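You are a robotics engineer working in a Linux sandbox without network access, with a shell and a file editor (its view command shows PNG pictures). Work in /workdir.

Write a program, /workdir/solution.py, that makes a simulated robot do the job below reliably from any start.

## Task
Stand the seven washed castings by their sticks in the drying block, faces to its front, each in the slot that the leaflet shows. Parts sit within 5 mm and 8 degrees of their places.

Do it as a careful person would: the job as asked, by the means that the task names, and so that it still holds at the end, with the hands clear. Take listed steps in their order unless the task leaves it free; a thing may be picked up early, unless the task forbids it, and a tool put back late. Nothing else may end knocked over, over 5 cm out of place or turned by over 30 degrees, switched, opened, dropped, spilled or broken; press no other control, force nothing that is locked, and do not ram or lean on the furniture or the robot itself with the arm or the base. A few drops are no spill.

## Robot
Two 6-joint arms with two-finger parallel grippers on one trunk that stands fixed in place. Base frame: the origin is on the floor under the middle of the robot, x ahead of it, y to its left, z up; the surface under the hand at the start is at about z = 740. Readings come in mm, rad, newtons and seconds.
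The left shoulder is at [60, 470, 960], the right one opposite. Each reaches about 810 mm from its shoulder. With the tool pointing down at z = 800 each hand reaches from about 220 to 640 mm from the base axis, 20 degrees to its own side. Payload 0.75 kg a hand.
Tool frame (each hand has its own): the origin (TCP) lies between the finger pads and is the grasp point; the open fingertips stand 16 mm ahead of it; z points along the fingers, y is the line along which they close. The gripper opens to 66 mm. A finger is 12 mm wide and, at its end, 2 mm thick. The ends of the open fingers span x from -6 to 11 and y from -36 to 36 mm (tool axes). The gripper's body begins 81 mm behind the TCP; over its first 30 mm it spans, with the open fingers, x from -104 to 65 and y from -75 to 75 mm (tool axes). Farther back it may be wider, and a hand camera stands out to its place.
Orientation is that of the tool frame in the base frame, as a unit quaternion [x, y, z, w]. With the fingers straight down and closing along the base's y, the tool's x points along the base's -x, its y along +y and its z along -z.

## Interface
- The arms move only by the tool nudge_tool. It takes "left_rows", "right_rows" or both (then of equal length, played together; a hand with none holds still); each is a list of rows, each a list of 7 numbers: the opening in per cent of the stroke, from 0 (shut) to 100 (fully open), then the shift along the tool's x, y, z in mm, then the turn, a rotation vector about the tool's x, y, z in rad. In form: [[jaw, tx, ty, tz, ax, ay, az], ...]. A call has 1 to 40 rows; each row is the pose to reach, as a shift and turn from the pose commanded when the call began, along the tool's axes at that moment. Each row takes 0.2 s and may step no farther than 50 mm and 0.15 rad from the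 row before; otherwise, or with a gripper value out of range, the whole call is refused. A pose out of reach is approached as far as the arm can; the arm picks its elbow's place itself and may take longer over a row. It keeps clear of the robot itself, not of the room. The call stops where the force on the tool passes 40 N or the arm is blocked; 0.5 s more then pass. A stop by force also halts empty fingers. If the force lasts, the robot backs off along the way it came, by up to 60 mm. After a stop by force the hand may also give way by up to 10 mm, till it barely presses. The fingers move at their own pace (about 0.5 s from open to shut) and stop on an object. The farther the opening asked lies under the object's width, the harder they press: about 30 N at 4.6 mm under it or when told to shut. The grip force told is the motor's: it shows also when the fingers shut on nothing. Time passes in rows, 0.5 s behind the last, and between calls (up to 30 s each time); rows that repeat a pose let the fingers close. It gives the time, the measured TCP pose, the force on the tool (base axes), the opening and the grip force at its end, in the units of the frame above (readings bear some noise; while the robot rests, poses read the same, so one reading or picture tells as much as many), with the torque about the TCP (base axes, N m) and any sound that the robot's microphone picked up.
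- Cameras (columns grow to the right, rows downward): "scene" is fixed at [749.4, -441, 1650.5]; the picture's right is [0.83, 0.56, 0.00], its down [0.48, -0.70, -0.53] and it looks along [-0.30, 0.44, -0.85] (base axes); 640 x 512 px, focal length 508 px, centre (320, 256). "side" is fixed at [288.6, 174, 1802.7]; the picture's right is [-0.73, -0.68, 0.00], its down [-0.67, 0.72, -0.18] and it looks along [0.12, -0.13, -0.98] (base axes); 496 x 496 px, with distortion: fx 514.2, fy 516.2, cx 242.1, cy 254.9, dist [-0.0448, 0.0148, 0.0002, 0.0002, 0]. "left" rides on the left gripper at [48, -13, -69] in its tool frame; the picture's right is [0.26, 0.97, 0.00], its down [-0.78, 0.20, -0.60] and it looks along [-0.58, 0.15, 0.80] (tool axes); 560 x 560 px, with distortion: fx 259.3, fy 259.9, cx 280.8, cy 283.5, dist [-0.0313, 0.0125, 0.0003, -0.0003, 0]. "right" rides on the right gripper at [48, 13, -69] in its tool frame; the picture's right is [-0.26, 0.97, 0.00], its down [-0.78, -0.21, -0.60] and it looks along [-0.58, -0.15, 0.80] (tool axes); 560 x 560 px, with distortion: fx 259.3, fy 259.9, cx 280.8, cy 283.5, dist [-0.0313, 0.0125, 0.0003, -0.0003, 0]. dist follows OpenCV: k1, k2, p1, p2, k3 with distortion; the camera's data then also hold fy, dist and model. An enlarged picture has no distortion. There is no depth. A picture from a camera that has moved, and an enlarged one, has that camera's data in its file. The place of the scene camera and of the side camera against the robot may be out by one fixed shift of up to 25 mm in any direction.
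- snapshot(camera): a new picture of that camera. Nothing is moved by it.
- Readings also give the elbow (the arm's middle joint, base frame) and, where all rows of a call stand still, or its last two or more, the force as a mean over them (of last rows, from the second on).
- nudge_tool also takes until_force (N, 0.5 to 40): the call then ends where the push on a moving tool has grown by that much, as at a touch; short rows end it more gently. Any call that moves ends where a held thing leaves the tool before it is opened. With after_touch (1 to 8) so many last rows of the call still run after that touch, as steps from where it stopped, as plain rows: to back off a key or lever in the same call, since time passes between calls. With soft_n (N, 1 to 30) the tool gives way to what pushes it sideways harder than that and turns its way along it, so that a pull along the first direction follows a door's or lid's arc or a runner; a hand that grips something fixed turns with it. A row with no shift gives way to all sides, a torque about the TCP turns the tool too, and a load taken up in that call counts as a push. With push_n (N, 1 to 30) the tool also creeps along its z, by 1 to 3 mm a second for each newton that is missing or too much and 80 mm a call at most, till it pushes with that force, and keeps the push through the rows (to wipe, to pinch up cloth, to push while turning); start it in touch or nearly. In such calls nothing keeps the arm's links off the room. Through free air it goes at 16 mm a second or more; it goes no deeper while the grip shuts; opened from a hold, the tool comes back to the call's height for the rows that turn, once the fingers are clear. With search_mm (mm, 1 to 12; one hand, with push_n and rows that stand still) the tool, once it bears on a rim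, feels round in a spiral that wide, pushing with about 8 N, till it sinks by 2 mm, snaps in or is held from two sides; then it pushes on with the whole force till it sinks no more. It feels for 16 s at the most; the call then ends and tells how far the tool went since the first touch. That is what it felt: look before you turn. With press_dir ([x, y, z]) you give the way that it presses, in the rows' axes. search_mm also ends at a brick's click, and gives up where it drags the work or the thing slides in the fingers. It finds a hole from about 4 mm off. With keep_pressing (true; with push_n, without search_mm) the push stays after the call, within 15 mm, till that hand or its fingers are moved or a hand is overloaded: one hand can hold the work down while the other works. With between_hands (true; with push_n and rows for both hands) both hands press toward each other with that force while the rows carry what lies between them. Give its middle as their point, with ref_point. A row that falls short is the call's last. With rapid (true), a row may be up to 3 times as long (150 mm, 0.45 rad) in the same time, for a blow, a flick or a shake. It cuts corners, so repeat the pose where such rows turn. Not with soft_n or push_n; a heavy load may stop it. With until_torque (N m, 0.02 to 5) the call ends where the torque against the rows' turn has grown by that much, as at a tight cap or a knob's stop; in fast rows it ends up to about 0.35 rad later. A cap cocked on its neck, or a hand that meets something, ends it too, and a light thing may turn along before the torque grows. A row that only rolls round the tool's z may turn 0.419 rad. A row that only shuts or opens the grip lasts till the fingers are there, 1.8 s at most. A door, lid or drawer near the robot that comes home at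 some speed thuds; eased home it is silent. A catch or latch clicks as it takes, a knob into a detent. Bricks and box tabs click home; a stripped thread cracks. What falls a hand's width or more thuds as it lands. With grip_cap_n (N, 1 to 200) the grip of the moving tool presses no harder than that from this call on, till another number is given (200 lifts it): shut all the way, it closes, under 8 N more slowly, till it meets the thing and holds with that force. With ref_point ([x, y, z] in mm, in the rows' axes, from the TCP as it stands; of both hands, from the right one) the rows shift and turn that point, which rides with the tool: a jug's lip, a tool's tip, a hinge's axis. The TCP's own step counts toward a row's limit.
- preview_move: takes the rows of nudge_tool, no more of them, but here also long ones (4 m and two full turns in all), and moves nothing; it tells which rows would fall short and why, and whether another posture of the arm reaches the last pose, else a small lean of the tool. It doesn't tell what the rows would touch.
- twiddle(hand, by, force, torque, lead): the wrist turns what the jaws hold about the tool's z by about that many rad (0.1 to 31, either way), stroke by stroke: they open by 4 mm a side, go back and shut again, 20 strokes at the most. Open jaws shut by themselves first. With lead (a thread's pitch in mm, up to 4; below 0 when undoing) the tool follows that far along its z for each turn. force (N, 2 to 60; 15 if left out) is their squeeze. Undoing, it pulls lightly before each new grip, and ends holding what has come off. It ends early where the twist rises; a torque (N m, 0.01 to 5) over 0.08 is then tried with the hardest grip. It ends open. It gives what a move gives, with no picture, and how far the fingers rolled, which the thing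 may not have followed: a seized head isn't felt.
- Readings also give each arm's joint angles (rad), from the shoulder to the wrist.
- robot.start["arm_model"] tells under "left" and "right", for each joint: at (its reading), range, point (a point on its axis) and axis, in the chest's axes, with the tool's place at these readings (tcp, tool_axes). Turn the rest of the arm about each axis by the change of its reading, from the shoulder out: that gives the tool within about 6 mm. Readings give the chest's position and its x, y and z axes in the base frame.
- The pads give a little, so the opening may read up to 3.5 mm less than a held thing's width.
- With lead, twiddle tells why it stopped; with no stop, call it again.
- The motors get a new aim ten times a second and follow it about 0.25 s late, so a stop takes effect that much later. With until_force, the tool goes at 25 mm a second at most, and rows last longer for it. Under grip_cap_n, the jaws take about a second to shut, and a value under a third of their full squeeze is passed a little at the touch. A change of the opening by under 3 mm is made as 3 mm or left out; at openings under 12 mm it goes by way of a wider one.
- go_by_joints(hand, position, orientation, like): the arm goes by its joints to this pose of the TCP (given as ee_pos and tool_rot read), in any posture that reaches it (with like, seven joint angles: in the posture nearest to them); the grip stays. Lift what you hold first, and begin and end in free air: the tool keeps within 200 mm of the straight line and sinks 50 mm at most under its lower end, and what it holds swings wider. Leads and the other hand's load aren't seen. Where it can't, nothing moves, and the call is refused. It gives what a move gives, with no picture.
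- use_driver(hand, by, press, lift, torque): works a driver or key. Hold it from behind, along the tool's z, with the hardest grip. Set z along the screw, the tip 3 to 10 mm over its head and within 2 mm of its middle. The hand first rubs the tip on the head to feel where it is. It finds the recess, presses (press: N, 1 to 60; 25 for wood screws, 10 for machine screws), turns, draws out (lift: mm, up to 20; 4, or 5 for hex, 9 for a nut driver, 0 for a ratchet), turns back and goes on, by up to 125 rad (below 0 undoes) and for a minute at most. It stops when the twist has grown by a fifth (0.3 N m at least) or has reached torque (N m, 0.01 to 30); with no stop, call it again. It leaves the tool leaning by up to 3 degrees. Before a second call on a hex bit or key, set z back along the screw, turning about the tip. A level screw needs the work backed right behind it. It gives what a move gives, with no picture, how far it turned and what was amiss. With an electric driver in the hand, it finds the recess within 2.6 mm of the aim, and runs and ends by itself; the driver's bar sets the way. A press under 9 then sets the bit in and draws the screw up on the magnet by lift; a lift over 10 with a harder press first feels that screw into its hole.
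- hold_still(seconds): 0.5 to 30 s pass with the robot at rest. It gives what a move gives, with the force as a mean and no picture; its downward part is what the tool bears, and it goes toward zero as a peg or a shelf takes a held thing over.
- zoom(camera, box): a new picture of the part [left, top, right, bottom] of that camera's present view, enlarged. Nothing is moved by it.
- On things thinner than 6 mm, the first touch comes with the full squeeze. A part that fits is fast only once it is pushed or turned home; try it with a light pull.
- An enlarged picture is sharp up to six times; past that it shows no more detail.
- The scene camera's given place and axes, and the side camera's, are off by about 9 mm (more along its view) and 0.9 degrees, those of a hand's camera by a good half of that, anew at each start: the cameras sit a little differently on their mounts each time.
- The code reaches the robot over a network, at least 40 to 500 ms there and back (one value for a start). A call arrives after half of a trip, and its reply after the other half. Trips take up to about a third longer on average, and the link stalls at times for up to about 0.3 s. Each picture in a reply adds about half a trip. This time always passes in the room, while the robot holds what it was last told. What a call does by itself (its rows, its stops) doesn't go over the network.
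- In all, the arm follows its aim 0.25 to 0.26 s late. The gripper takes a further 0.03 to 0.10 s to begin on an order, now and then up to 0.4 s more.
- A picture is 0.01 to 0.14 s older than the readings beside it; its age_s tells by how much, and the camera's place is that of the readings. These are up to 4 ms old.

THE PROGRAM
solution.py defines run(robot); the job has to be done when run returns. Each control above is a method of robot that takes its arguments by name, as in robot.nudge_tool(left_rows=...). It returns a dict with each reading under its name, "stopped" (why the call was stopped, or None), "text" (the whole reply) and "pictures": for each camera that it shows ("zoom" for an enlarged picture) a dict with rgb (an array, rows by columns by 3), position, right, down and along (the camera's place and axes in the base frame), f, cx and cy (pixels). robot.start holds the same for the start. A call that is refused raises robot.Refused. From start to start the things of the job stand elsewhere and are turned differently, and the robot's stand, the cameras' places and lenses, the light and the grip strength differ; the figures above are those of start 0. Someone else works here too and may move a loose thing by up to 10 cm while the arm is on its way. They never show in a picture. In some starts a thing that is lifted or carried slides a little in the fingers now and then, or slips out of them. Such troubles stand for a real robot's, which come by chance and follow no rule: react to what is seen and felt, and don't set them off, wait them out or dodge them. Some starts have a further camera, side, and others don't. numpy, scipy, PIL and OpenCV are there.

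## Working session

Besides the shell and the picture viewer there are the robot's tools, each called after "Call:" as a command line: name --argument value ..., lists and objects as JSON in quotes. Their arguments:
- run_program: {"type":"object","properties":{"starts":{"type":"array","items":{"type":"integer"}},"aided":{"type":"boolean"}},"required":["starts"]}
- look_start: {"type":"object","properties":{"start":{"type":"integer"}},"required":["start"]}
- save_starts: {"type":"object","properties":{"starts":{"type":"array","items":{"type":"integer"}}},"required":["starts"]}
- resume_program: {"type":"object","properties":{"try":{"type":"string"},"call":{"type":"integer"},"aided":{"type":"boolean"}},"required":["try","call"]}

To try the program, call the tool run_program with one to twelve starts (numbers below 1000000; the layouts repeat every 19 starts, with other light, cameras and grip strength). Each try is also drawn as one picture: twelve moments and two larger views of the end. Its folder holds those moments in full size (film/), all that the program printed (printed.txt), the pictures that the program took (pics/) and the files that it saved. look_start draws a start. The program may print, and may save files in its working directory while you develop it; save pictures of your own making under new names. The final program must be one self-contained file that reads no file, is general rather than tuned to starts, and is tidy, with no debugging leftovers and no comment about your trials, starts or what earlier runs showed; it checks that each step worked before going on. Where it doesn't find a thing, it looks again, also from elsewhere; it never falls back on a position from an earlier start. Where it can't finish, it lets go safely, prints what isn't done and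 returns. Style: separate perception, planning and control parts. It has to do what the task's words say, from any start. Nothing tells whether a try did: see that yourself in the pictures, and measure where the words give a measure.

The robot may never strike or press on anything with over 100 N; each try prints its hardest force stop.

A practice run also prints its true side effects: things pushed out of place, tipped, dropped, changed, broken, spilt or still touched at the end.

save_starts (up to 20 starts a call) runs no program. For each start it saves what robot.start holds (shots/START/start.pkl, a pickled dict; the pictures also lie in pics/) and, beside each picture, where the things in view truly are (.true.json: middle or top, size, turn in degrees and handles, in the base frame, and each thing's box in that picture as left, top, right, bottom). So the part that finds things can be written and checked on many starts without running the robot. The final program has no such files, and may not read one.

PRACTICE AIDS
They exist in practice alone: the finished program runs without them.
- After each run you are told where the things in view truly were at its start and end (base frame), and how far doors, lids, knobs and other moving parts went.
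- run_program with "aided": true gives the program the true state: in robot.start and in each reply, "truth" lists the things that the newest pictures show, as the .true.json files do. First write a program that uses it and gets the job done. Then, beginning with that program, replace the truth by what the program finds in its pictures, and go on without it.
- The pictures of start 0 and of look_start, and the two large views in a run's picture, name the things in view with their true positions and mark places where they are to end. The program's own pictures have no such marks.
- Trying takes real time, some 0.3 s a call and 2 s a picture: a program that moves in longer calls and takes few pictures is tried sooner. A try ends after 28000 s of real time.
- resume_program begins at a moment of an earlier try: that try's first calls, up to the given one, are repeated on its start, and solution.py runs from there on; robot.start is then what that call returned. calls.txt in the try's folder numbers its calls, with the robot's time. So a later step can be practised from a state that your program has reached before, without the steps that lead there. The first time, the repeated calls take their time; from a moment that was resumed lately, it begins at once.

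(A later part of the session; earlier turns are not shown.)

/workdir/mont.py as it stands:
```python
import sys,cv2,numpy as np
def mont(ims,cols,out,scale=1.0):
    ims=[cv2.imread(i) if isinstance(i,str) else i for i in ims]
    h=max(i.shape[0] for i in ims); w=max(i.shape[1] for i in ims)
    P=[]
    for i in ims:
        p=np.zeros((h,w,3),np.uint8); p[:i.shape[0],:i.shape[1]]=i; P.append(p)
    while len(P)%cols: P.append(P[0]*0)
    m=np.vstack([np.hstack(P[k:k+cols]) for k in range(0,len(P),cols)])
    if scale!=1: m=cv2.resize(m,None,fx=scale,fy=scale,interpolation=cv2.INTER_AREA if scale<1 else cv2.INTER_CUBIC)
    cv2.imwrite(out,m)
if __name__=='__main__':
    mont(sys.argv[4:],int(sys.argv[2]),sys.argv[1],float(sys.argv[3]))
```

```bash
cd /workdir && cat src/40_chain.py src/45_room.py src/50_plan.py
```

```text
# ======================================================================================================
# Planning
# ======================================================================================================

GRIP_OPENING = 24.0
TIP_CLEARANCE = 2.5
SHALLOWEST_GRIP = 13.5
STANDING_GRIP = (41.0, 63.0)
SPARE_REACH = 8.0
HOVER = 110.0
FIRST_LOOK = (32.0, 35.0)
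REST_REACH = 104.0
RELAY_COST = 4.0


class Chain:
    """An arm's six joints, in the robot's base frame.  With all of them at zero the arm points straight up."""
    USED = [0, 1, 3, 4, 5, 6]

    def __init__(self, model, chest):
        self.limits = np.array(model["range"], float)[self.USED]
        self.points = np.array(model["point"], float)[self.USED] + chest
        self.axes = unit(np.array(model["axis"], float)[self.USED])
        u, _, vt = np.linalg.svd(np.transpose(model["tool_axes"]))
        self.tool = frame(np.add(model["tcp"], chest), u @ vt)
        self.tool, self.points, self.axes = self.forward(-np.array(model["at"])[self.USED])
        self.upper, self.fore = self.points[2] - self.points[1], self.points[4] - self.points[2]
        self.hand = np.linalg.norm(self.tool[:3, 3] - self.points[4])
        self.reach = np.linalg.norm(self.upper) + np.linalg.norm(self.fore)

    def forward(self, joints):
        """The tool's pose, and a point and the direction of each joint's axis."""
        pose, points, axes = np.eye(4), [], []
        for point, axis, angle in zip(self.points, self.axes, joints):
            points.append(apply(pose, point))
            axes.append(pose[:3, :3] @ axis)
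            rotation = turn(axis * angle)
            pose = pose @ frame(point - rotation @ point, rotation)
        return pose @ self.tool, np.array(points), np.array(axes)

    def pose(self, joints):
        return self.forward(joints)[0]

    def jacobian(self, joints):
        pose, points, axes = self.forward(joints)
        return pose, np.vstack([np.cross(axes, pose[:3, 3] - points).T, axes.T])

    def loads(self, joints):
        """The moment of the arm's own weight about each joint, in kg m."""
        pose, points, axes = self.forward(joints)
        middles = (points[1:3].mean(axis=0), points[2:5:2].mean(axis=0), apply(pose, (0, 0, -130)))
        moments = [mass * (np.cross(middle - points, (0, 0, -1)) * axes).sum(axis=1) * (np.arange(6) < carriers)
                   for middle, mass, carriers in zip(middles, (0.8, 0.9, 1.0), (2, 3, 6))]
        return sum(moments) / 1000

    def polish(self, target, joints):
        for _ in range(8):
            pose, jacobian = self.jacobian(joints)
            step = np.linalg.lstsq(jacobian, difference(target, pose), rcond=1e-6)[0]
            joints = joints + step * min(1.0, 0.3 / max(np.abs(step).max(), 1e-9))
            if np.abs(step).max() < 1e-4:
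                break
        return joints

    def spare_reach(self, target):
        """How much farther from the shoulder the wrist could be."""
        return self.reach - np.linalg.norm(target[:3, 3] - self.hand * target[:3, 2] - self.points[1])

    def solve(self, target):
        """The joints, with the elbow up and the wrist bent forward, that put the tool at target; or None."""
        wrist = target[:3, 3] - self.hand * target[:3, 2] - self.points[1]
        upper, fore, span = (np.linalg.norm(v) for v in (self.upper, self.fore, wrist))
        if not 150 < span < upper + fore - 2:
            return None
        heading, pitch = np.arctan2(wrist[1], wrist[0]), np.arctan2(np.hypot(*wrist[:2]), wrist[2])
        shoulder = pitch - np.arccos((upper ** 2 + span ** 2 - fore ** 2) / (2 * upper * span)) - np.arctan2(*self.upper[::2])
        forearm = pitch + np.arccos((fore ** 2 + span ** 2 - upper ** 2) / (2 * fore * span))
        rest = (turn((0, 0, heading)) @ turn((0, forearm, 0))).T @ target[:3, :3]
        joints = np.array([heading, shoulder, forearm - shoulder, np.arctan2(rest[1, 2], rest[0, 2]),
                           np.arccos(np.clip(rest[2, 2], -1, 1)), np.arctan2(rest[2, 1], -rest[2, 0])])
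        joints = self.polish(target, joints * self.axes[:, 1:].sum(axis=1).round())
        within = (joints > self.limits[:, 0] + 0.03) & (joints < self.limits[:, 1] - 0.03)
        return joints if within.all() and joints[4] > 0.15 else None


def paced(chain, path, pace):
    """A path of joints cut into rows of at most pace mm and a matching turn, with a soft start and end."""
    path = np.array(path)
    poses = [chain.pose(joints) for joints in path]
    lengths = [max(np.linalg.norm(b[:3, 3] - a[:3, 3]), 330 * np.linalg.norm(difference(b, a)[3:]), 330 * np.abs(q - p).max(), 1e-6)
               for a, b, p, q in zip(poses, poses[1:], path, path[1:])]
    marks = np.r_[0, np.cumsum(lengths)]
    count = int(np.ceil(marks[-1] / pace)) + (2 if marks[-1] > pace else 0)
    speeds = np.minimum(np.minimum(np.arange(count), np.arange(count)[::-1]) + 1, 3)
    stops = marks[-1] * np.cumsum(speeds) / speeds.sum()
    return list(np.column_stack([np.interp(stops, marks, column) for column in path.T]))


def pointing(position, lean=0.0, yaw=0.0):
    """A tool pose with the fingers down and closing along y; with a lean they point back, towards the robot."""
    return frame(position, turn((0, 0, yaw)) @ turn((0, lean, 0)) @ np.diag([-1.0, 1.0, -1.0]))


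def standing(block, casting, height=-SLOT_DEPTH, before=0.0):
    """A casting's pose with the face to the block's front and the stick's tip that high over, and before, its slot."""
    return block @ frame((casting.slot[0] - before, casting.slot[1], BLOCK_Z + height), turn((0, -np.pi / 2, 0)))


def lean_of(held):
    """The tool's lean at which a casting that is held like this lies level."""
    return np.arctan2(-held[2, 0], -held[0, 0])


def grip_pose(pose, along, lean, pad=PAD):
    """The tool's pose that pinches a lying stick's edges that far from its tip, with the fingertips off the board."""
    tool = pose @ pointing((along, 0, 0), lean) @ frame(-pad)
    tips = np.vstack([on_finger(FINGER_OUTLINE, GRIP_OPENING, side) for side in (1, -1)])
    too_low = max(0.0, BOARD_Z + TIP_CLEARANCE - apply(tool, tips)[:, 2].min())
    return tool @ frame((0, 0, too_low / tool[2, 2]))


def backed(tool, height):
    """The tool's pose on its way up from a stick: it draws back towards the stick's tip as it rises."""
    back = unit(np.cross((0, 0, 1), tool[:3, 1]))
    return nudged(tool, np.r_[0.55 * max(0.0, height - 18) * back + (0, 0, height), 0, 0, 0])


def line_between(*poses):
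    """Poses, close together, on the straight lines through these."""
    line = []
    for start, end in zip(poses, poses[1:]):
        change = difference(end, start)
        count = int(max(np.linalg.norm(change[:3]) / 20, np.linalg.norm(change[3:]) / 0.12)) + 1
        line += [nudged(start, change * (k + 1) / count) for k in range(count)]
    return line


class Piece:
    """A convex part of the hand or its load, and the room that it needs."""

    def __init__(self, corners, room):
        hull = ConvexHull(corners)
        self.corners, self.room = hull.points[hull.vertices], room
        self.planes = np.unique(hull.equations.round(4), axis=0)

    def gap(self, points):
        return (points @ self.planes[:, :3].T + self.planes[:, 3]).max(axis=1).min(initial=np.inf) - self.room


@functools.lru_cache(None)
def hand_pieces(opening):
    def corners(sections):
        return np.array([(x, y, z) for z, *spans in sections for x in spans[:2] for y in spans[2:]], float)
    return ([Piece(on_finger(corners(sections), opening, side), room) for room, sections in FINGER_PIECES for side in (1, -1)]
            + [Piece(corners(sections), room) for room, sections in HAND_PIECES])


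@functools.lru_cache(None)
def casting_points(casting):
    """Points on a casting's outline, at its back and its face, and then on its stick."""
    outline = along_line(casting.outline, 5.0)[0]
    return (np.vstack([at_height(outline, z) for z in (STICK_HALF_THICK, FACE_Z)]),
            at_height(along_line(rectangle((STICK_LENGTH / 2, 0), np.array([STICK_LENGTH / 2, STICK_HALF_WIDTH])), 4.0)[0], 0.0))


def load_piece(casting, held):
    return Piece(apply(held, np.vstack(casting_points(casting))), 0.0)


@functools.lru_cache(None)
def fixed_points():
    """Points on the rails, and on the block in its own frame."""
    rails = np.vstack([at_height(along_line(outline, 4.0)[0], RAIL_Z) for outline in rail_outlines()])
    rings = [(0, 0), (0, 13), (0, 26), (13, 0), (26, 0), (39, 0)]
    return rails, np.vstack([at_height(along_line(rectangle((0, 0), BLOCK_HALF - inset), 7.0)[0], BLOCK_Z - depth)
                             for inset, depth in rings])


@dataclass
class Scene:
    """Where the block and the castings are, as far as known, and which of the castings stand in their slots."""
    block: np.ndarray
    poses: dict
    done: frozenset = frozenset()

    def with_pose(self, casting, pose):
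        return Scene(self.block, {**self.poses, casting: pose}, self.done - {casting})

    def with_standing(self, casting):
        return Scene(self.block, {**self.poses, casting: standing(self.block, casting)}, self.done | {casting})

    def without(self, casting):
        return Scene(self.block, {c: pose for c, pose in self.poses.items() if c != casting}, self.done - {casting})

    def due(self):
        """The castings of the leaflet's present step that don't stand yet."""
        left = [casting for casting in CASTINGS if casting not in self.done]
        return [casting for casting in left if casting.step == left[0].step]

    def obstacles(self):
        rails, block = fixed_points()
        return np.vstack([rails, apply(self.block, block),
                          *(apply(pose, np.vstack(casting_points(casting))) for casting, pose in self.poses.items())])


def spare_room(arm, tool, pieces, obstacles):
    """How much more room than they need the pieces have, with the tool at this pose."""
    near = apply(inverse(tool), obstacles[np.abs(obstacles[:, 1] - tool[1, 3]) < 170])
    corners = apply(tool, np.vstack([piece.corners for piece in pieces]))
    rooms = np.concatenate([np.full(len(piece.corners), piece.room) for piece in pieces])
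    in_base = apply(inverse(arm.base()), corners)
    over_stand = np.maximum(in_base[:, 0] - STAND_X, in_base[:, 2] - STAND_Z)
    return min((np.minimum(corners[:, 2] - BOARD_Z, over_stand) - rooms).min(), *(piece.gap(near) for piece in pieces))


def passable(arm, tools, pieces, obstacles):
    """Whether the arm reaches all these poses with room for its hand."""
    return (all(arm.spare_reach(tool) > SPARE_REACH for tool in tools)
            and all(spare_room(arm, tool, pieces, obstacles) > 0 for tool in tools)
            and all(arm.solve(tool) is not None for tool in tools))


def route(arm, goal, pieces, obstacles):
    """A way to the goal, straight or over the things in between; None if there is none."""
    start = arm.pose()
    wanted = min(15.0, *(spare_room(arm, tool, pieces, obstacles) - 3 for tool in (start, goal)))
    for height, back in itertools.product((0, 40, 90, 150), (0, 50)):
        detour = np.r_[-back, 0, height, 0, 0, 0]
        line = line_between(start, nudged(start, detour), nudged(goal, detour), goal)
        if all(spare_room(arm, tool, pieces, obstacles) > wanted and arm.solve(tool) is not None for tool in line):
            return line
    return None


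# ---- choosing the next move --------------------------------------------------------------------------

@dataclass
class Move:
    """An arm takes a casting by its stick and puts it in its slot or, given a rest, down on the rails."""
    arm: "Arm"
    casting: Casting
    along: float
    lean: float
    cost: float
    rest: np.ndarray = None

    def tool(self, pose):
        return grip_pose(pose, self.along, self.lean)


def grips(arms, casting, pose, alongs, leans):
    """The grips within reach, the best first: near the first along and lean, deep between the pads, not at full stretch."""
    moves = []
    for along, lean in itertools.product(alongs, np.array(leans) * DEG):
        tool = grip_pose(pose, along, lean)
        depth = apply(inverse(tool) @ pose, (along, 0, 0))[2]
        cost = ((along - alongs[0]) / (alongs[1] - alongs[0])) ** 2 + ((lean - leans[0] * DEG) / (leans[1] - leans[0]) / DEG) ** 2 / 2 + (depth - PAD[2]) / 2
        for arm in arms:
            spare = arm.spare_reach(tool)
            if spare > SPARE_REACH and depth < SHALLOWEST_GRIP:
                moves.append(Move(arm, casting, along, lean, cost + max(0.0, 25 - spare) / 15))
    return sorted(moves, key=lambda move: move.cost)


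def can_come_down(scene, arm, casting, tool, pose):
    """Whether the hand can come down to this pose, at the stick of a casting that lies at pose, and go up again."""
    obstacles = np.vstack([scene.obstacles, apply(pose, casting_points(casting)[0])])
    return passable(arm, [backed(tool, height) for height in (0, 18, 45, 75, HOVER)], hand_pieces(GRIP_OPENING), obstacles)


def can_stand(scene, arm, casting, held):
    """Whether the arm can stand a casting that it holds like this in its slot."""
    tools = [standing(scene.block, casting, *stage) @ inverse(held) for stage in ((-SLOT_DEPTH, 0), (10, 0), FIRST_LOOK)]
    return (STANDING_GRIP[0] < gripped_at(held) < STANDING_GRIP[1] and -np.sin(38 * DEG) < held[2, 0] < 0
            and passable(arm, tools, hand_pieces(GRIP_OPENING), scene.obstacles))


def direct_move(scene, arms, casting, pose, alongs=(50, 45, 55, 60), leans=(25, 21, 17, 13, 29)):
    """The best move that takes a casting from this pose straight to its slot, or None."""
    return next((move for move in grips(arms, casting, pose, alongs, leans)
                 if can_stand(scene, move.arm, casting, inverse(move.tool(pose)) @ pose)
                 and can_come_down(scene, move.arm, casting, move.tool(pose), pose)), None)


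def free_rests(scene, casting, near_y, yaws=(0, 12, -12, 22, -22)):
    """The poses at which a casting can lie on the rails, each with a cost: small if straight and clear of other things."""
    others = at_height(scene.obstacles[len(fixed_points()[0]):, :2], RAIL_Z + FACE_Z / 2)
    body, rests = load_piece(casting, np.eye(4)), []
    for (near, far, right, left), yaw in itertools.product(RAILS, np.array(yaws) * DEG):
        for y in np.arange(right + 10, left - 9, 10.0):
            pose = flat(far, y, yaw, RAIL_Z + STICK_HALF_THICK) @ frame((-REST_REACH, 0, 0))
            inside = min(y - right, left - y, pose[1, 3] - right, left - pose[1, 3], 25.0)
            if inside > 8:
                gap = min(25.0, body.gap(apply(inverse(pose), others[np.abs(others[:, 1] - y) < 110]) * (1, 1, 0)))
                if gap > 7:
                    rests.append((abs(yaw) / (15 * DEG) + (25 - gap) / 10 + (25 - inside) / 20 + abs(y - near_y) / 800, pose))
    return rests


def useful_rests(scene, arms, casting, rests):
    """Those rests from which a casting can go straight to its slot, the best first, with their costs raised by that move's."""
    level = flat(0, 0, 0, RAIL_Z + STICK_HALF_THICK)
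    options = []
    for arm, (along, lean) in itertools.product(arms, ((50, 25), (50, 21), (50, 17), (45, 17), (45, 13))):
        tool = inverse(level) @ grip_pose(level, along, lean * DEG)
        if can_stand(scene, arm, casting, inverse(tool)):
            spares = [arm.spare_reach(pose @ tool) for _, pose in rests]
            options += [(cost + (25 - lean) ** 2 / 32 + max(0.0, 30 - spare) / 15, arm, pose, pose @ tool)
                        for (cost, pose), spare in zip(rests, spares) if spare > SPARE_REACH + 5]
    for cost, arm, pose, tool in sorted(options, key=lambda option: option[0]):
        if can_come_down(scene, arm, casting, tool, pose):
            yield cost, pose


def carrying_move(scene, arms, casting, pose, rests):
    """The move that takes a casting from this pose to the first of these (cost, rest) that it can reach, or None."""
    moves = grips(arms, casting, pose, (50, 34, 58, 42, 26), (10, 25, 0, -10, -20, -30))
    checked = functools.lru_cache(None)(lambda k: can_come_down(scene, moves[k].arm, casting, moves[k].tool(pose), pose))
    for cost, rest in itertools.islice(rests, 40):
        for k, move in enumerate(moves):
            if checked(k) and can_come_down(scene, move.arm, casting, move.tool(rest), rest):
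                return replace(move, cost=RELAY_COST + move.cost / 2 + cost, rest=rest)
    return None


def way_down(scene, arms, arm, casting, held, rest=None):
    """Where, and with which pose of the tool, an arm can lay down a casting that it holds like this; or None."""
    rests = sorted(free_rests(scene, casting, arm.pose()[1, 3], yaws=(0,)), key=lambda rated: rated[0])
    choices = itertools.chain([] if rest is None else [(0, rest)], useful_rests(scene, arms, casting, rests), rests)
    along, level = gripped_at(held), np.clip(lean_of(held), -40 * DEG, 30 * DEG)
    for (_, pose), tilt in itertools.product(choices, (0, -10, 10, -20)):
        tool = grip_pose(pose, along, level + tilt * DEG, apply(held, (along, 0, 0)))
        if can_come_down(scene, arm, casting, tool, pose):
            return pose, tool
    return None


def best_move(scene, arms, casting):
    """The move that brings a casting to its slot, or that leaves it ready for that; None if there is none."""
    pose, others = scene.poses[casting], scene.without(casting)
    moves = [direct_move(others, arms, casting, pose)]
    if moves[0] is None or moves[0].cost > RELAY_COST + 1:
        moves.append(carrying_move(others, arms, casting, pose, useful_rests(others, arms, casting, free_rests(others, casting, pose[1, 3]))))
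    return min(filter(None, moves), key=lambda move: move.cost, default=None)


def room_making_move(scene, arms, due):
    """A move along the rails after which some casting can be brought to its slot, or None."""
    for casting in due:
        others = scene.without(casting)
        for rest in free_rests(others, casting, 0.0, yaws=(0,))[::2]:
            move = carrying_move(others, arms, casting, scene.poses[casting], [rest])
            if move and any(best_move(scene.with_pose(casting, move.rest), arms, other) for other in due):
                return move
    return None


def next_move(scene, arms):
    """The first move of the cheapest order in which the castings of the leaflet's present step can be stood up."""
    due = [casting for casting in scene.due() if casting in scene.poses]

    @functools.lru_cache(None)
    def cheapest(left):
        after = functools.reduce(Scene.with_standing, set(due) - left, scene)
        best = (100.0 * len(left), None)
        for move in sorted(filter(None, (best_move(after, arms, casting) for casting in due if casting in left)),
                           key=lambda move: move.cost):
            if move.cost < best[0] - 1 and move.cost + cheapest(left - {move.casting})[0] < best[0] - 1:
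                best = (move.cost + cheapest(left - {move.casting})[0], move)
        return best

    return cheapest(frozenset(due))[1] or room_making_move(scene, arms, due)
```

```bash
cd /workdir && cat src/60_arm.py
```

```text
# ======================================================================================================
# Control
# ======================================================================================================

# How far each joint comes to rest from its aim after turning forward (first row) and back: unloaded, and per kg m.
SLACK = np.array([[-2.2, -5.3, -2.0, -1.4, -3.0, -2.8], [3.4, 11.3, 17.0, 1.7, 3.4, 3.6]]) / 1000
SAG = np.array([[0, 10.4, 0, 153, 150, 0], [0, 38.6, 0, 153, 150, 0]]) / 1000
RUN_UP = np.array([7, 14, 12, 14, 14, 14]) / 1000
SHAKE = np.array([4.5, 0, 12, 7, 9, 7]) / 1000
SHOULDER = np.array([0, 1.0, 0, 0, 0, 0])
PICTURE_SIZE = 560


class Trouble(Exception):
    """A step that didn't work."""


class Arm:
    """One arm with its hand and camera.

    Its readings are some degrees off, so it keeps an estimate of the base's place in the world and of each joint's
    offset, which every look at the mat or the block improves.  Its joints stick, so each aim is set off by the slack
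    that the joint is known to have.
    """

    def __init__(self, robot, side):
        self.robot, self.side = robot, side
        self.sign = 1 if side == "left" else -1
        self.chain = Chain(robot.start["arm_model"][side], robot.start["chest position"])
        self.joints = np.array(robot.start[f"{side}_joint angles"])[Chain.USED]
        self.read(robot.start)
        self.aim, self.trim = self.joints, np.zeros((2, 6))
        self.jaws = self.opening
        self.lens = View(robot.start["pictures"][side], np.eye(4))
        self.told_mount = inverse(self.chain.pose(self.joints)) @ picture_pose(robot.start["pictures"][side])
        self.mount = self.told_mount
        self.cast = None
        self.state = np.r_[-420.0, np.zeros(9)]
        self.doubt = np.diag(np.r_[60, 60, 3, np.array([3, 1.5, 2, 2, 3, 2, 2]) * DEG] ** 2)

    # ---- where the arm is ----

    def read(self, reply):
        told = frame(reply[f"{self.side}_ee_pos"], Rotation.from_quat(reply[f"{self.side}_tool_rot"]).as_matrix())
        self.joints = self.chain.polish(told, np.array(reply[f"{self.side}_joint angles"])[Chain.USED])
        self.opening, self.force = reply[f"{self.side}_opening"], np.array(reply[f"{self.side}_contact_force"])

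    def base(self, state=None):
        x, y, z, yaw = (self.state if state is None else state)[:4]
        return flat(x, y, yaw, z)

    def pose_at(self, joints, state=None):
        state = self.state if state is None else state
        return self.base(state) @ self.chain.pose(joints + state[4:])

    def pose(self):
        return self.pose_at(self.joints)

    def solve(self, pose):
        """The joint readings at which the tool is at this pose, or None."""
        joints = self.chain.solve(inverse(self.base()) @ pose)
        return None if joints is None else joints - self.state[4:]

    def spare_reach(self, pose):
        return self.chain.spare_reach(inverse(self.base()) @ pose)

    def camera_slopes(self, state):
        camera = self.pose_at(self.joints, state) @ self.mount
        return camera, derivative(lambda s: difference(self.pose_at(self.joints, s) @ self.mount, camera), state,
                                  np.r_[np.full(3, 0.1), np.full(7, 1e-4)])

    def camera_doubt(self):
        slopes = self.camera_slopes(self.state)[1]
        return slopes @ self.doubt @ slopes.T

    def learn(self, seen, noise):
        """Take in a measured pose of the camera, unless it is beyond belief."""
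        state = self.state
        for _ in range(3):
            camera, slopes = self.camera_slopes(state)
            surprise = difference(seen, camera) + slopes @ (state - self.state)
            firmness = np.linalg.inv(slopes @ self.doubt @ slopes.T + noise)
            gain = self.doubt @ slopes.T @ firmness
            state = self.state + gain @ surprise
        trace("learn", self.side, (surprise * [1, 1, 1, 57.3, 57.3, 57.3]).round(2), round(surprise @ firmness @ surprise), (np.sqrt(np.diag(noise)) * [1, 1, 1, 57.3, 57.3, 57.3]).round(2))
        trace("fix", self.side, self.joints, seen, noise, self.mount)
        if surprise @ firmness @ surprise > 30:
            return False
        self.state, self.doubt = state, self.doubt - gain @ slopes @ self.doubt
        return True

    # ---- looking ----

    def box_around(self, points, margin=12):
        """The square part of the camera's picture that shows these points of the world."""
        pixels = np.clip(self.lens.at(self.pose() @ self.mount).project(points), 0, PICTURE_SIZE)
        size = np.clip(np.ptp(pixels, axis=0).max() + 2 * margin, 94, PICTURE_SIZE)
        corner = np.clip((pixels.min(axis=0) + pixels.max(axis=0) - size) / 2, 0, PICTURE_SIZE - size)
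        return [int(value) for value in (*corner, *(corner + size))]

    def picture(self, box=None):
        if box is None:
            picture = self.robot.snapshot(camera=self.side)["pictures"][self.side]
        else:
            picture = self.robot.zoom(camera=self.side, box=box)["pictures"]["zoom"]
        self.joints = self.chain.polish(picture_pose(picture) @ inverse(self.told_mount), self.joints)
        trace("picture", self, picture)
        return picture

    def look(self, box=None):
        view = View(self.picture(box), self.pose() @ self.mount)
        hide_fingers(view, self.mount, self.opening)
        set_tones(view, mat_colour(view) if self.cast is None else self.cast)
        return view

    def placed(self, view):
        """A view taken where the arm stands, at the camera's pose as it is now estimated."""
        return view.at(self.pose() @ self.mount)

    def fix_on_mat(self, view):
        """Learn where the arm is from a view of the mat."""
        found = locate_on_board(view, self.camera_doubt())
        return found is not None and self.learn(found[0], found[1] + spread_of(0.1, 0.03 * DEG))

    # ---- moving ----

    def play(self, aims):
        """Command these joint aims, one a row, and complain if the robot stops."""
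        poses = [self.chain.pose(aim) for aim in (self.aim, *aims)]
        steps = [np.linalg.norm(difference(b, a).reshape(2, 3), axis=1) / (45, 0.135) for a, b in zip(poses, poses[1:])]
        aims = np.vstack([np.linspace(a, b, int(step.max()) + 2)[1:] for a, b, step in zip((self.aim, *aims), aims, steps)])
        for batch in np.split(aims, range(40, len(aims), 40)):
            before, start = self.joints, inverse(self.chain.pose(self.aim))
            rows = [[100 * self.jaws / FULL_OPENING, *step[:3, 3].tolist(), *turn_vector(step[:3, :3]).tolist()]
                    for step in (start @ self.chain.pose(aim) for aim in batch)]
            reply = self.robot.nudge_tool(**{f"{self.side}_rows": rows})
            self.read(reply)
            self.aim = self.joints if reply["stopped"] else batch[-1]
            self.doubt[4:, 4:] += np.diag((0.7 * DEG) ** 2 * np.abs(self.joints - before) + (0.02 * DEG) ** 2)
            trace("play", self, reply)
            if reply["stopped"]:
                raise Trouble(f"the {self.side} arm was stopped: {reply['stopped']}")

    def aim_for(self, joints, ways):
        """The aim at which the joints come to rest here, after turning forward (1) or back (-1); 0 is in between."""
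        forward, back = SLACK + SAG * self.chain.loads(joints) + self.trim
        return joints - (forward + back) / 2 - ways * (forward - back) / 2

    def follow(self, path, pace, touching=False):
        """Go along a path of joint readings, at most pace mm a row.  In free air, learn from how the joints miss its end."""
        path = np.array([self.joints, *paced(self.chain, [self.joints, *path], pace)])
        rows = np.arange(len(path))
        turns = path[np.minimum(rows + 2, rows[-1])] - path[np.maximum(rows - 3, 0)]
        aims = [self.aim_for(joints, np.tanh(turning / 0.002)) for joints, turning in zip(path, turns)]
        self.play(aims + aims[-1:])
        trace("follow", self.side, path[-1], turns[-1], self.joints, self.aim, self.trim, touching)
        if not touching:
            slid = np.array([turns[-1], -turns[-1]]) > 0.005
            self.trim = np.clip(self.trim + 0.7 * slid * (self.joints - path[-1]), -0.012, 0.012)

    def joints_for(self, pose):
        joints = self.solve(pose)
        if joints is None:
            raise Trouble(f"the {self.side} arm can't reach that far")
        return joints

    def travel(self, poses, pace=30.0, touching=False):
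        """Go through these poses by the joints."""
        self.follow([self.joints_for(pose) for pose in poses], pace, touching)

    def slide(self, *poses, pace=10.0, touching=False):
        """Go straight through these poses."""
        self.travel(line_between(self.pose(), *poses), pace, touching)

    def home_in(self, goal, near_enough):
        """Come down to the goal with a run-up of every joint, again and again till near_enough() says so."""
        joints = self.joints_for(goal)
        turns = joints - self.joints_for(raised(goal, 8))
        for _ in range(8):
            self.follow([joints - np.sign(turns) * np.maximum(np.abs(turns), RUN_UP)], 8)
            self.follow([joints], 6)
            if near_enough():
                return True
        return False

    def shoulder_way(self, point):
        """How a point of the tool moves for each rad that the shoulder alone bends forward."""
        return (apply(self.pose_at(self.joints + 0.001 * SHOULDER), point) - apply(self.pose(), point)) / 0.001

    def bow(self, point, drop):
        """Lower a point of the tool by the shoulder alone.  The other joints stay stuck, so its way is exactly known."""
        self.play([self.aim - SHOULDER * drop / self.shoulder_way(point)[2]] * 2)

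    def press(self, goal):
        """Press down towards a pose.  All joints but the shoulder shake, so that they give way to what guides the load."""
        aim = self.aim_for(self.joints_for(goal), SHOULDER)
        self.play([aim + side * SHAKE for side in (0, 1, 1, -1, -1, 1, 1, -1, -1, 0, 0)])

    def relax(self):
        """Stop pressing on whatever the hand touches."""
        self.play([self.aim_for(self.joints, 0)] * 2)

    def holds_something(self):
        return self.jaws == 0 and self.opening > 0.5

    def set_jaws(self, opening, rows=1):
        self.jaws = opening
        self.play([self.aim] * rows)

    def regain_aim(self):
        """After a stop the robot's aim is only roughly known; a move by the joints makes it known again."""
        self.jump(self.chain.pose(self.joints))

    def jump(self, pose):
        """Go by the joints to a pose of the base frame, in free air."""
        joints = self.chain.solve(pose)
        self.read(self.robot.go_by_joints(hand=self.side, position=pose[:3, 3].tolist(),
                                          orientation=Rotation.from_matrix(pose[:3, :3]).as_quat().tolist(),
                                          like=np.insert(joints, 2, 0.0).tolist()))
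        self.aim = joints
```

```bash
cd /workdir && cat src/70_job.py
```

```text
# ======================================================================================================
# The job
# ======================================================================================================

FINGER_BOX, MAT_BOX = [120, 110, 440, 430], [130, 0, 430, 300]
EDGE_GRIP = (7.0, 11.5)


class Job:
    def __init__(self, robot):
        self.arms = [Arm(robot, side) for side in ("left", "right")]
        self.scene = Scene(None, {})

    # ---- getting to know the arms and the board ----

    def prepare(self):
        """Find each camera's place on its hand, and each arm's place at the board."""
        for arm in self.arms:
            arm.jump(pointing((360, arm.sign * 380, 970), -20 * DEG))
        for arm in self.arms:
            views, openings = [], []
            for opening in (44, FULL_OPENING):
                arm.set_jaws(opening, 2)
                views.append(View(arm.picture(FINGER_BOX), arm.told_mount))
                openings.append(arm.opening)
            arm.mount = locate_mount(views, openings)
            trace("mount", arm.mount[:3, 3])
            arm.follow([arm.chain.solve(pointing((370, arm.sign * 240, 950), 5 * DEG))], 30)
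            view = arm.look(MAT_BOX)
            arm.cast = mat_colour(view)
            arm.fix_on_mat(view)
            self.park(arm)

    def park(self, arm):
        goal = arm.base() @ pointing((340, arm.sign * 400, 970))
        if np.linalg.norm(difference(goal, arm.pose())[:3]) > 30:
            self.go(arm, goal)

    def go(self, arm, goal, load=()):
        """Go to a pose by a way that is clear of the things."""
        if self.scene.block is None:
            return arm.slide(goal, pace=30)
        line = route(arm, goal, hand_pieces(FULL_OPENING if arm.jaws > GRIP_OPENING else GRIP_OPENING) + list(load), self.scene.obstacles)
        if line is None:
            raise Trouble(f"the {arm.side} arm finds no clear way")
        arm.travel(line)

    def survey(self):
        """Look the board over, and note where the block is and where the castings lie."""
        views = []
        for arm in self.arms:
            arm.jaws = FULL_OPENING
            for y in (380, 230, 80):
                while arm.spare_reach(pointing((-50, arm.sign * y, 940), 5 * DEG)) < 10:
                    y += 20
                self.go(arm, pointing((-50, arm.sign * y, 940), 5 * DEG))
                arm.fix_on_mat(arm.look(MAT_BOX))
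                views.append(arm.look())
            self.park(arm)
        block = find_block(views, (0, 0), np.array([200, 300]), np.arange(-20, 21, 2) * DEG)
        trace("block", block[:2, 3], yaw_of(block) / DEG)
        stood = {casting: standing(block, casting) for casting in self.scene.done}
        views = [without_things(view, [apply(pose, np.vstack(casting_points(casting))) for casting, pose in stood.items()]) for view in views]
        lying = find_castings(views, [casting for casting in CASTINGS if casting not in stood])
        self.scene = Scene(block, {**lying, **stood}, self.scene.done)

    # ---- taking a casting ----

    def take(self, move):
        """Pinch the stick and lift the casting.  Gives the casting's pose in the tool frame."""
        arm, casting, pose = move.arm, move.casting, self.scene.poses[move.casting]
        arm.jaws = GRIP_OPENING
        self.go(arm, backed(move.tool(pose), HOVER))
        for height in (45, 14):
            arm.slide(backed(move.tool(pose), height), pace=15)
            view = arm.look()
            arm.fix_on_mat(view)
            pose = fit_casting(arm.placed(view), casting, pose)
            if pose is None:
                raise Trouble(f"the {casting.name} isn't where it was")

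        def near_enough():
            miss = difference(move.tool(pose) @ frame(PAD), arm.pose() @ frame(PAD))
            trace("pick miss", miss[:3], miss[3:] / DEG)
            return (np.abs(miss[:3]) < (2.5, 1.5, 1.2)).all()

        arm.slide(raised(move.tool(pose), 3), pace=6)
        if not arm.home_in(move.tool(pose), near_enough):
            raise Trouble(f"the fingers don't get down to the {casting.name}'s stick")
        arm.set_jaws(0, 3)
        if not EDGE_GRIP[0] < arm.opening < EDGE_GRIP[1]:
            raise Trouble(f"the fingers missed the {casting.name}'s stick")
        tool = arm.pose()
        held = between_pads(inverse(tool) @ pose)
        held = fit_held(self.look_at_stick(arm, held), held, CLOSING_DOUBT)
        if held is None:
            raise Trouble(f"the {casting.name}'s stick isn't between the fingers")
        trace("keep", "held", held)
        self.scene = self.scene.without(casting)
        arm.slide(backed(tool, 18), pace=6)
        arm.slide(backed(tool, HOVER), pace=20)
        return self.check_hold(arm, held)

    def look_at_stick(self, arm, held):
        return arm.look(arm.box_around(apply(arm.pose() @ held, [(-6, 0, 0), (gripped_at(held), 0, 0)]))).at(arm.mount)

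    def check_hold(self, arm, held):
        """Look how the stick lies in the fingers now."""
        if not arm.holds_something():
            raise Trouble("the casting fell")
        found = fit_held(self.look_at_stick(arm, held), held, SWING_DOUBT)
        if found is None:
            view = arm.look().at(arm.mount)
            found = search_held(view, held)
            trace("EVENT moved in hand", None if found is None else (gripped_at(found), lean_of(found) / DEG))
            if found is None:
                return moved_about(held, gripped_at(held), np.r_[0, 0, 0, 0, 85 * DEG, 0])
            finer = fit_held(view, found, HOLD_DOUBT, (2.5, 1.2, 0.6))
            found = found if finer is None else finer
        return found

    # ---- putting it down ----

    def lay_down(self, arm, casting, held, rest):
        """Lay the casting on the rails."""
        way = way_down(self.scene, self.arms, arm, casting, held, rest)
        if way is None:
            raise Trouble(f"there is no place to lay the {casting.name} down")
        rest, tool = way
        trace("lay down", rest[:3, 3], lean_of(held) / DEG, lean_of(inverse(tool) @ rest) / DEG)
        self.go(arm, backed(tool, HOVER), [load_piece(casting, held)])
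        arm.fix_on_mat(arm.look(MAT_BOX))
        arm.slide(raised(tool, 45), pace=15)
        arm.slide(raised(tool, 30), pace=6)
        arm.slide(raised(tool, 3), pace=6, touching=True)
        for _ in range(4):
            trace("lay miss", difference(tool, arm.pose())[:3])
            if arm.pose()[2, 3] < tool[2, 3] + 0.7:
                break
            arm.bow(PAD, arm.pose()[2, 3] - tool[2, 3] + 0.3)
        arm.relax()
        arm.set_jaws(GRIP_OPENING, 2)
        self.scene = self.scene.with_pose(casting, rest)
        arm.slide(backed(tool, 18), backed(tool, HOVER), pace=15)

    def aim_at_slot(self, arm, casting, held, wide):
        """Look at the stick and the slot, and learn where both are.  Gives the casting's pose in the tool frame."""
        block = self.scene.block
        marks = apply(block, at_height([np.add(casting.slot, (-9, -12)), np.add(dot_of(casting), (-9, 9))], BLOCK_Z))
        view = arm.look(None if wide else arm.box_around(np.vstack([marks, apply(arm.pose() @ held, [(gripped_at(held) - 8, 0, 0)])])))
        found = fit_held(view.at(arm.mount), held, SWING_DOUBT)
        if found is None:
            raise Trouble(f"the {casting.name} has moved in the fingers")
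        shaft = apply(arm.pose() @ found, at_height(rectangle((35, 0), np.array([36, STICK_HALF_WIDTH + 1])), 0.0))
        fix = locate_at_block(without_things(view, [shaft]), block, arm.camera_doubt())
        if fix is None or not arm.learn(fix[0], fix[1] + spread_of(0.05, 0.02 * DEG)):
            raise Trouble("the block isn't where it was")
        return held if wide else found

    def sink(self, arm, casting, held, before):
        """Put the stick's tip into the slot's mouth, aiming that far before it, and the stick down.  Gives whether it went in."""
        tip, mouth = held[:3, 3], standing(self.scene.block, casting, 0.0, before)
        way = arm.shoulder_way(tip)

        def height():
            return apply(arm.pose(), tip)[2] - BLOCK_Z

        def near_enough():
            miss = (apply(arm.pose(), tip) - way * height() / way[2] - mouth[:3, 3]) @ self.scene.block[:3, :3]
            trace("slot miss", miss[:2], round(height(), 1), difference(mouth, arm.pose() @ held)[3:] / DEG)
            return abs(miss[0]) < 0.6 and abs(miss[1]) < 1.5 and 1 < height() < 7

        arm.home_in(nudged(mouth, np.r_[4 * way / way[2], 0, 0, 0]) @ inverse(held), near_enough)
        arm.bow(tip, height() + 5)
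        trace("bow", round(height(), 1))
        push = 6.0
        while height() > 1.5 - SLOT_DEPTH and push < 20:
            before = height()
            arm.press(raised(arm.pose(), -push))
            trace("sink", push, round(height(), 1), difference(standing(self.scene.block, casting), arm.pose() @ held)[:2], difference(mouth, arm.pose() @ held)[3:] / DEG)
            push = 6.0 if height() < before - 1.5 else push + 5
        arm.relax()
        return height() < -0.6 * SLOT_DEPTH

    def stand(self, arm, casting, held):
        """Stand the casting in its slot and let go."""
        def tool(*stage):
            return standing(self.scene.block, casting, *stage) @ inverse(held)

        self.go(arm, tool(*FIRST_LOOK), [load_piece(casting, held)])
        self.aim_at_slot(arm, casting, held, wide=True)
        for before in (0, -2, 2, -4, 4):
            arm.slide(tool(18), tool(9), pace=8)
            held = self.aim_at_slot(arm, casting, held, wide=False)
            if self.sink(arm, casting, held, before):
                break
            trace("EVENT stall")
            arm.look()
            arm.slide(raised(arm.pose(), BLOCK_Z + 16 - apply(arm.pose(), held[:3, 3])[2]), pace=5)
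        else:
            raise Trouble(f"the {casting.name}'s stick doesn't go into its slot")
        view = arm.look(arm.box_around(apply(standing(self.scene.block, casting), [(12, -15, 0), (12, 32, 0), (50, 0, 0)])))
        if fit_shaft(view, arm.pose() @ held, SLOT_DEPTH + 2, gripped_at(held) - 4) is None:
            raise Trouble(f"the {casting.name}'s stick isn't in its slot")
        arm.set_jaws(GRIP_OPENING, 2)
        self.scene = self.scene.with_standing(casting)
        arm.slide(arm.pose() @ frame((0, 0, -30)), pace=8)
        arm.jaws = 50
        arm.slide(nudged(arm.pose(), np.r_[-25, 0, 10, 0, 0, 0]), pace=15)
        fit_standing(arm.look(), casting, standing(self.scene.block, casting))
        arm.jaws = GRIP_OPENING

    # ---- the whole ----

    def carry_out(self, move):
        arm, casting = move.arm, move.casting
        trace("MOVE", CASTINGS.index(casting), arm.side, move.along, round(move.lean / DEG), None if move.rest is None else move.rest[:2, 3])
        for other in self.arms:
            if other is not arm:
                self.park(other)
        held = self.take(move)
        if move.rest is None and can_stand(self.scene, arm, casting, held):
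            try:
                return self.stand(arm, casting, held)
            except Trouble as trouble:
                if not arm.holds_something():
                    raise
                trace("EVENT", trouble)
                self.draw_back(arm)
                held = self.check_hold(arm, held)
        self.lay_down(arm, casting, held, move.rest)

    def draw_back(self, arm):
        """Take the hand up and away from where a step went wrong."""
        arm.slide(raised(arm.pose(), 30), pace=8, touching=True)
        arm.slide(nudged(arm.pose(), np.r_[-30, 0, 25, 0, 0, 0]), pace=15, touching=True)
        arm.regain_aim()

    def run(self):
        self.prepare()
        self.survey()
        troubles = 0
        while self.scene.due() and troubles < 4:
            move = next_move(self.scene, self.arms)
            if move is None:
                trace("EVENT no move")
                break
            try:
                self.carry_out(move)
            except Trouble as trouble:
                trace("EVENT", trouble)
                troubles += 1
                if move.arm.holds_something() and move.casting not in self.scene.poses:
                    move.arm.look()
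                    break
                move.arm.set_jaws(GRIP_OPENING)
                self.draw_back(move.arm)
                self.park(move.arm)
                self.survey()
        for arm in self.arms:
            self.park(arm)
        left = [casting.name for casting in CASTINGS if casting not in self.scene.done]
        if left:
            print(f"Not done: {len(left)} left")


def run(robot):
    Job(robot).run()
```

```bash
cd /workdir && cat lg.sh rl.py && for r in 014_start4 014_start1 014_start11; do echo == $r; grep -E "^(MOVE|EVENT|bow|sink|standing)" runs/$r/log.txt | cut -c1-110 | awk '/^sink/{n++; if(n>2) next} /^bow/{n=0} {print}' ; done | head -150
```

```text
#!/bin/bash
# lg.sh run from to : log between pictures
sed -n "/\[p$(printf %03d $2) /,/\[p$(printf %03d $3) /p" runs/$1/log.txt | cut -c1-${4:-140}
import pickle,cv2,numpy as np, sol
from sol import *
from mont import mont
np.set_printoptions(suppress=True,linewidth=200,precision=2)
class Run:
    def __init__(s,name):
        s.dir='/workdir/runs/'+name; s.log=pickle.load(open(s.dir+'/log.pkl','rb')); s.pics={}
        for k,e in enumerate(s.log):
            if e[0]=='picture':
                nxt=s.log[k+1] if k+1<len(s.log) else ('',)
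                s.pics[e[1]]=dict(side=e[2],meta=e[3],tool=e[4],mount=e[5],opening=e[6],cast=e[7],joints=e[8],doubt=e[9],seen=nxt[3] if nxt[0]=='fix' else None)
    def view(s,n):
        p=s.pics[n]; pic=dict(p['meta'],rgb=cv2.imread(f'{s.dir}/p{n:03d}.png')[...,::-1])
        v=View(pic,p['tool']@p['mount'] if p['seen'] is None else p['seen']); hide_fingers(v,p['mount'],p['opening']); set_tones(v,mat_colour(v) if p['cast'] is None else p['cast']); return v
def bgr(v): return np.ascontiguousarray(v.rgb[...,::-1]).astype(np.uint8)
def grey(a): return np.repeat((np.clip(a,0,1)*255).astype(np.uint8)[...,None],3,2)
def dots(im,uv,col=(0,255,0),r=1.2):
    for u in np.reshape(uv,(-1,2)): cv2.circle(im,tuple(int(x) for x in u*16),int(r*16),col,-1,cv2.LINE_AA,4)
    return im
== 014_start4
MOVE 2 left 50 25 None
bow -1.7
sink 6.0 -7.6 [-1.32  0.09] [-0.69  0.19  0.22]
sink 6.0 -13.8 [-1.45  0.14] [-0.92  0.36  0.32]
standing [ 0.54 -0.89  1.19 -1.7  -2.34 -2.33] [0.98 0.92]
MOVE 3 right 50 21 None
bow -0.9
sink 6.0 -9.1 [-1.13 -0.35] [ 1.15 -0.16 -0.15]
sink 6.0 -16.2 [-0.92 -0.3 ] [ 1.29 -0.38 -0.21]
standing [ 0.48  1.62  0.97  1.53 -2.81  2.41] [0.97 0.97]
MOVE 0 right 50 10 [-117.   50.]
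MOVE 0 left 50 25 None
bow -2.4
sink 6.0 -8.1 [-1.74  0.09] [-0.99  0.28  0.22]
sink 6.0 -15.6 [-1.59 -0.13] [-1.5   0.15  0.55]
standing [ 0.36 -0.95  1.72  0.23 -3.18 -2.46] [1.   0.97]
MOVE 1 right 50 25 None
bow -2.3
sink 6.0 -9.0 [-0.44 -0.38] [ 0.42  0.18 -0.29]
sink 6.0 -17.7 [ 0.02 -0.  ] [ 0.79  0.13 -0.52]
standing [ 1.15  1.09  1.68  0.04 -2.91  2.62] [1. 1.]
MOVE 5 left 50 25 None
bow -1.2
sink 6.0 -7.0 [-2.04  0.3 ] [-0.2  -0.06  0.22]
sink 6.0 -12.8 [-2.42  0.06] [-0.49  0.12  0.41]
standing [ 1.37 -0.76  1.58 -0.28 -0.24 -1.68] [0.85 0.97]
MOVE 6 right 50 25 None
bow -5.1
sink 6.0 -12.6 [-0.69  0.16] [ 1.02  0.08 -0.21]
sink 6.0 -20.6 [-0.45  0.18] [ 1.3  -0.   -0.32]
standing [ 1.55  1.52  1.92  0.4  -0.93  2.25] [0.83 0.97]
MOVE 4 left 50 25 None
bow -1.3
sink 6.0 -5.8 [-1.12  0.46] [-0.71  0.29 -0.11]
sink 6.0 -11.7 [-1.98  0.38] [-0.75  0.34  0.1 ]
standing [ 1.34 -0.83  2.01  0.92 -1.09 -1.72] [0.8  0.89]
== 014_start1
MOVE 3 right 50 21 None
EVENT the block isn't where it was
MOVE 3 right 50 25 None
bow -3.1
sink 6.0 -8.7 [-1.47  1.01] [ 0.57 -0.17 -0.32]
sink 6.0 -14.2 [-1.65  0.27] [ 0.72 -0.16 -0.36]
standing [ 0.66  0.02  0.32  2.8  -1.97  1.01] [1.  0.9]
MOVE 1 right 50 25 None
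bow -1.9
sink 6.0 -8.4 [-3.01  0.13] [ 0.3   0.49 -0.04]
sink 6.0 -16.8 [-3.16  0.08] [ 0.9   0.33 -0.33]
standing [ 0.32  0.55  0.37 -1.1  -3.35  2.69] [0.94 0.95]
MOVE 2 right 34 -10 [ -52. -400.]
MOVE 2 right 50 25 None
bow -3.2
sink 6.0 -9.5 [-1.27  0.92] [ 0.5  -0.32  0.07]
sink 6.0 -15.9 [-1.52  0.92] [ 0.82 -0.48  0.  ]
standing [ 0.73  0.11  0.64 -0.13 -2.63 -1.85] [0.97 0.93]
MOVE 0 right 50 -10 [-117.  120.]
MOVE 0 left 50 25 None
bow -1.8
sink 6.0 -8.1 [-0.67 -0.09] [-0.11 -0.03 -0.34]
sink 6.0 -14.5 [-0.57 -0.34] [-0.15 -0.02 -0.5 ]
standing [-0.04 -0.8   1.86 -0.81 -2.91 -0.86] [1. 1.]
MOVE 5 left 50 25 None
EVENT the brick portal has moved in the fingers
EVENT moved in hand None
MOVE 5 left 50 25 None
bow -0.0
sink 6.0 -6.8 [-1.65  0.58] [-0.12  0.32  0.35]
sink 6.0 -14.5 [-2.52  0.47] [-0.65  0.48  0.56]
standing [ 0.7  -1.76  0.8   0.38 -0.99 -2.24] [0.9  0.98]
MOVE 6 right 50 25 None
bow -1.2
sink 6.0 -8.9 [-0.34  0.39] [ 0.63 -0.38 -0.19]
sink 6.0 -15.4 [-0.84  0.06] [ 0.7  -0.47 -0.29]
standing [ 0.45  0.73  1.42 -0.44 -1.65  0.18] [0.84 0.94]
MOVE 4 left 50 25 None
bow -1.8
sink 6.0 -7.3 [-1.23  0.41] [-0.58 -0.26  0.49]
sink 6.0 -13.5 [-1.82  0.63] [-0.56 -0.1   0.91]
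standing [ 0.79 -1.16  1.62  0.4  -1.74  0.15] [0.75 0.87]
== 014_start11
MOVE 2 left 50 25 None
bow -1.7
sink 6.0 -8.4 [-0.64  0.04] [-0.68  0.03 -0.04]
sink 6.0 -16.6 [-0.87 -0.18] [-0.66  0.23  0.06]
standing [ 0.34 -1.3  -0.36 -1.31 -2.45 -2.46] [0.98 0.92]
MOVE 3 right 50 21 None
bow -2.2
sink 6.0 -9.2 [-0.56  0.12] [ 0.62 -0.29  0.28]
sink 6.0 -16.1 [-0.64  0.09] [ 0.74 -0.26  0.38]
standing [ 0.23  0.94  0.78  1.39 -3.02  2.72] [0.92 0.95]
MOVE 0 right 50 10 [-117.   50.]
EVENT the right arm was stopped: stopped in row 8 (right hand): the held thing left the tool; the commanded po
MOVE 0 right 50 10 [-117.   50.]
MOVE 0 left 50 25 None
bow -1.2
sink 6.0 -6.8 [-0.6   0.22] [-0.56  0.12  0.11]
sink 6.0 -12.4 [-1.16  1.04] [-0.63  0.16  0.2 ]
standing [ 0.61 -1.19 -0.19  0.15 -2.38 -2.44] [1.   0.88]
MOVE 1 right 50 25 None
bow -0.4
sink 6.0 -9.2 [-2.18 -0.27] [0.32 0.05 0.09]
sink 6.0 -16.2 [-1.95  0.12] [0.39 0.07 0.04]
standing [-0.11  0.62  0.52  2.14 -2.7   1.11] [0.97 0.95]
MOVE 5 left 50 25 None
bow -1.6
sink 6.0 -7.5 [-1.7   0.47] [-0.87 -0.06  0.75]
sink 6.0 -14.0 [-1.56  0.01] [-1.   -0.01  0.91]
standing [ 0.47 -1.13  2.39  1.96 -0.49 -0.99] [0.77 0.94]
MOVE 6 right 50 25 None
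bow 1.6
sink 6.0 1.5 [-3.94 -5.29] [ 0.01  1.37 -0.79]
sink 11.0 0.8 [-8.07 -9.6 ] [-0.32  2.55 -1.2 ]
EVENT stall
bow 3.0
sink 6.0 3.0 [-5.47 -4.3 ] [ 0.28  0.94 -0.79]
sink 11.0 2.8 [-10.81  -6.9 ] [ 0.02  2.22 -1.09]
EVENT stall
bow 1.1
sink 6.0 1.0 [-1.82 -2.98] [ 0.39  1.03 -0.09]
sink 11.0 0.6 [-6.48 -6.53] [ 0.01  2.55 -0.39]
EVENT stall
bow 0.4
sink 6.0 0.3 [-8.08 -3.92] [ 0.49  1.39 -0.41]
sink 11.0 0.1 [-12.38  -7.53] [-0.08  2.75 -0.85]
EVENT stall
bow -0.4
sink 6.0 -0.3 [ 1.22 -2.72] [ 0.53  0.97 -0.59]
sink 11.0 -1.4 [-4.48 -5.17] [ 0.47  2.22 -0.77]
EVENT stall
EVENT the bridge face's stick doesn't go into its slot
EVENT moved in hand None
MOVE 6 right 50 25 None
EVENT the right arm was stopped: stopped in row 7 (right hand): the held thing left the tool; the commanded po
MOVE 6 right 50 25 None
bow -2.9
sink 6.0 -9.6 [-0.79 -0.8 ] [ 1.32 -0.14 -0.37]
sink 6.0 -16.5 [-1.61 -0.41] [ 1.74  0.05 -0.49]
standing [ 0.04  1.05  1.22 -0.37 -1.32  1.44] [0.93 1.  ]
MOVE 4 left 50 25 None
bow -1.5
sink 6.0 -6.1 [-2.19  1.11] [-0.45  0.42  0.53]
sink 6.0 -12.2 [-2.97  1.1 ] [-0.94  0.51  0.63]
standing [ 0.86 -1.35  1.21  0.18 -1.62 -2.49] [0.72 0.76]
```

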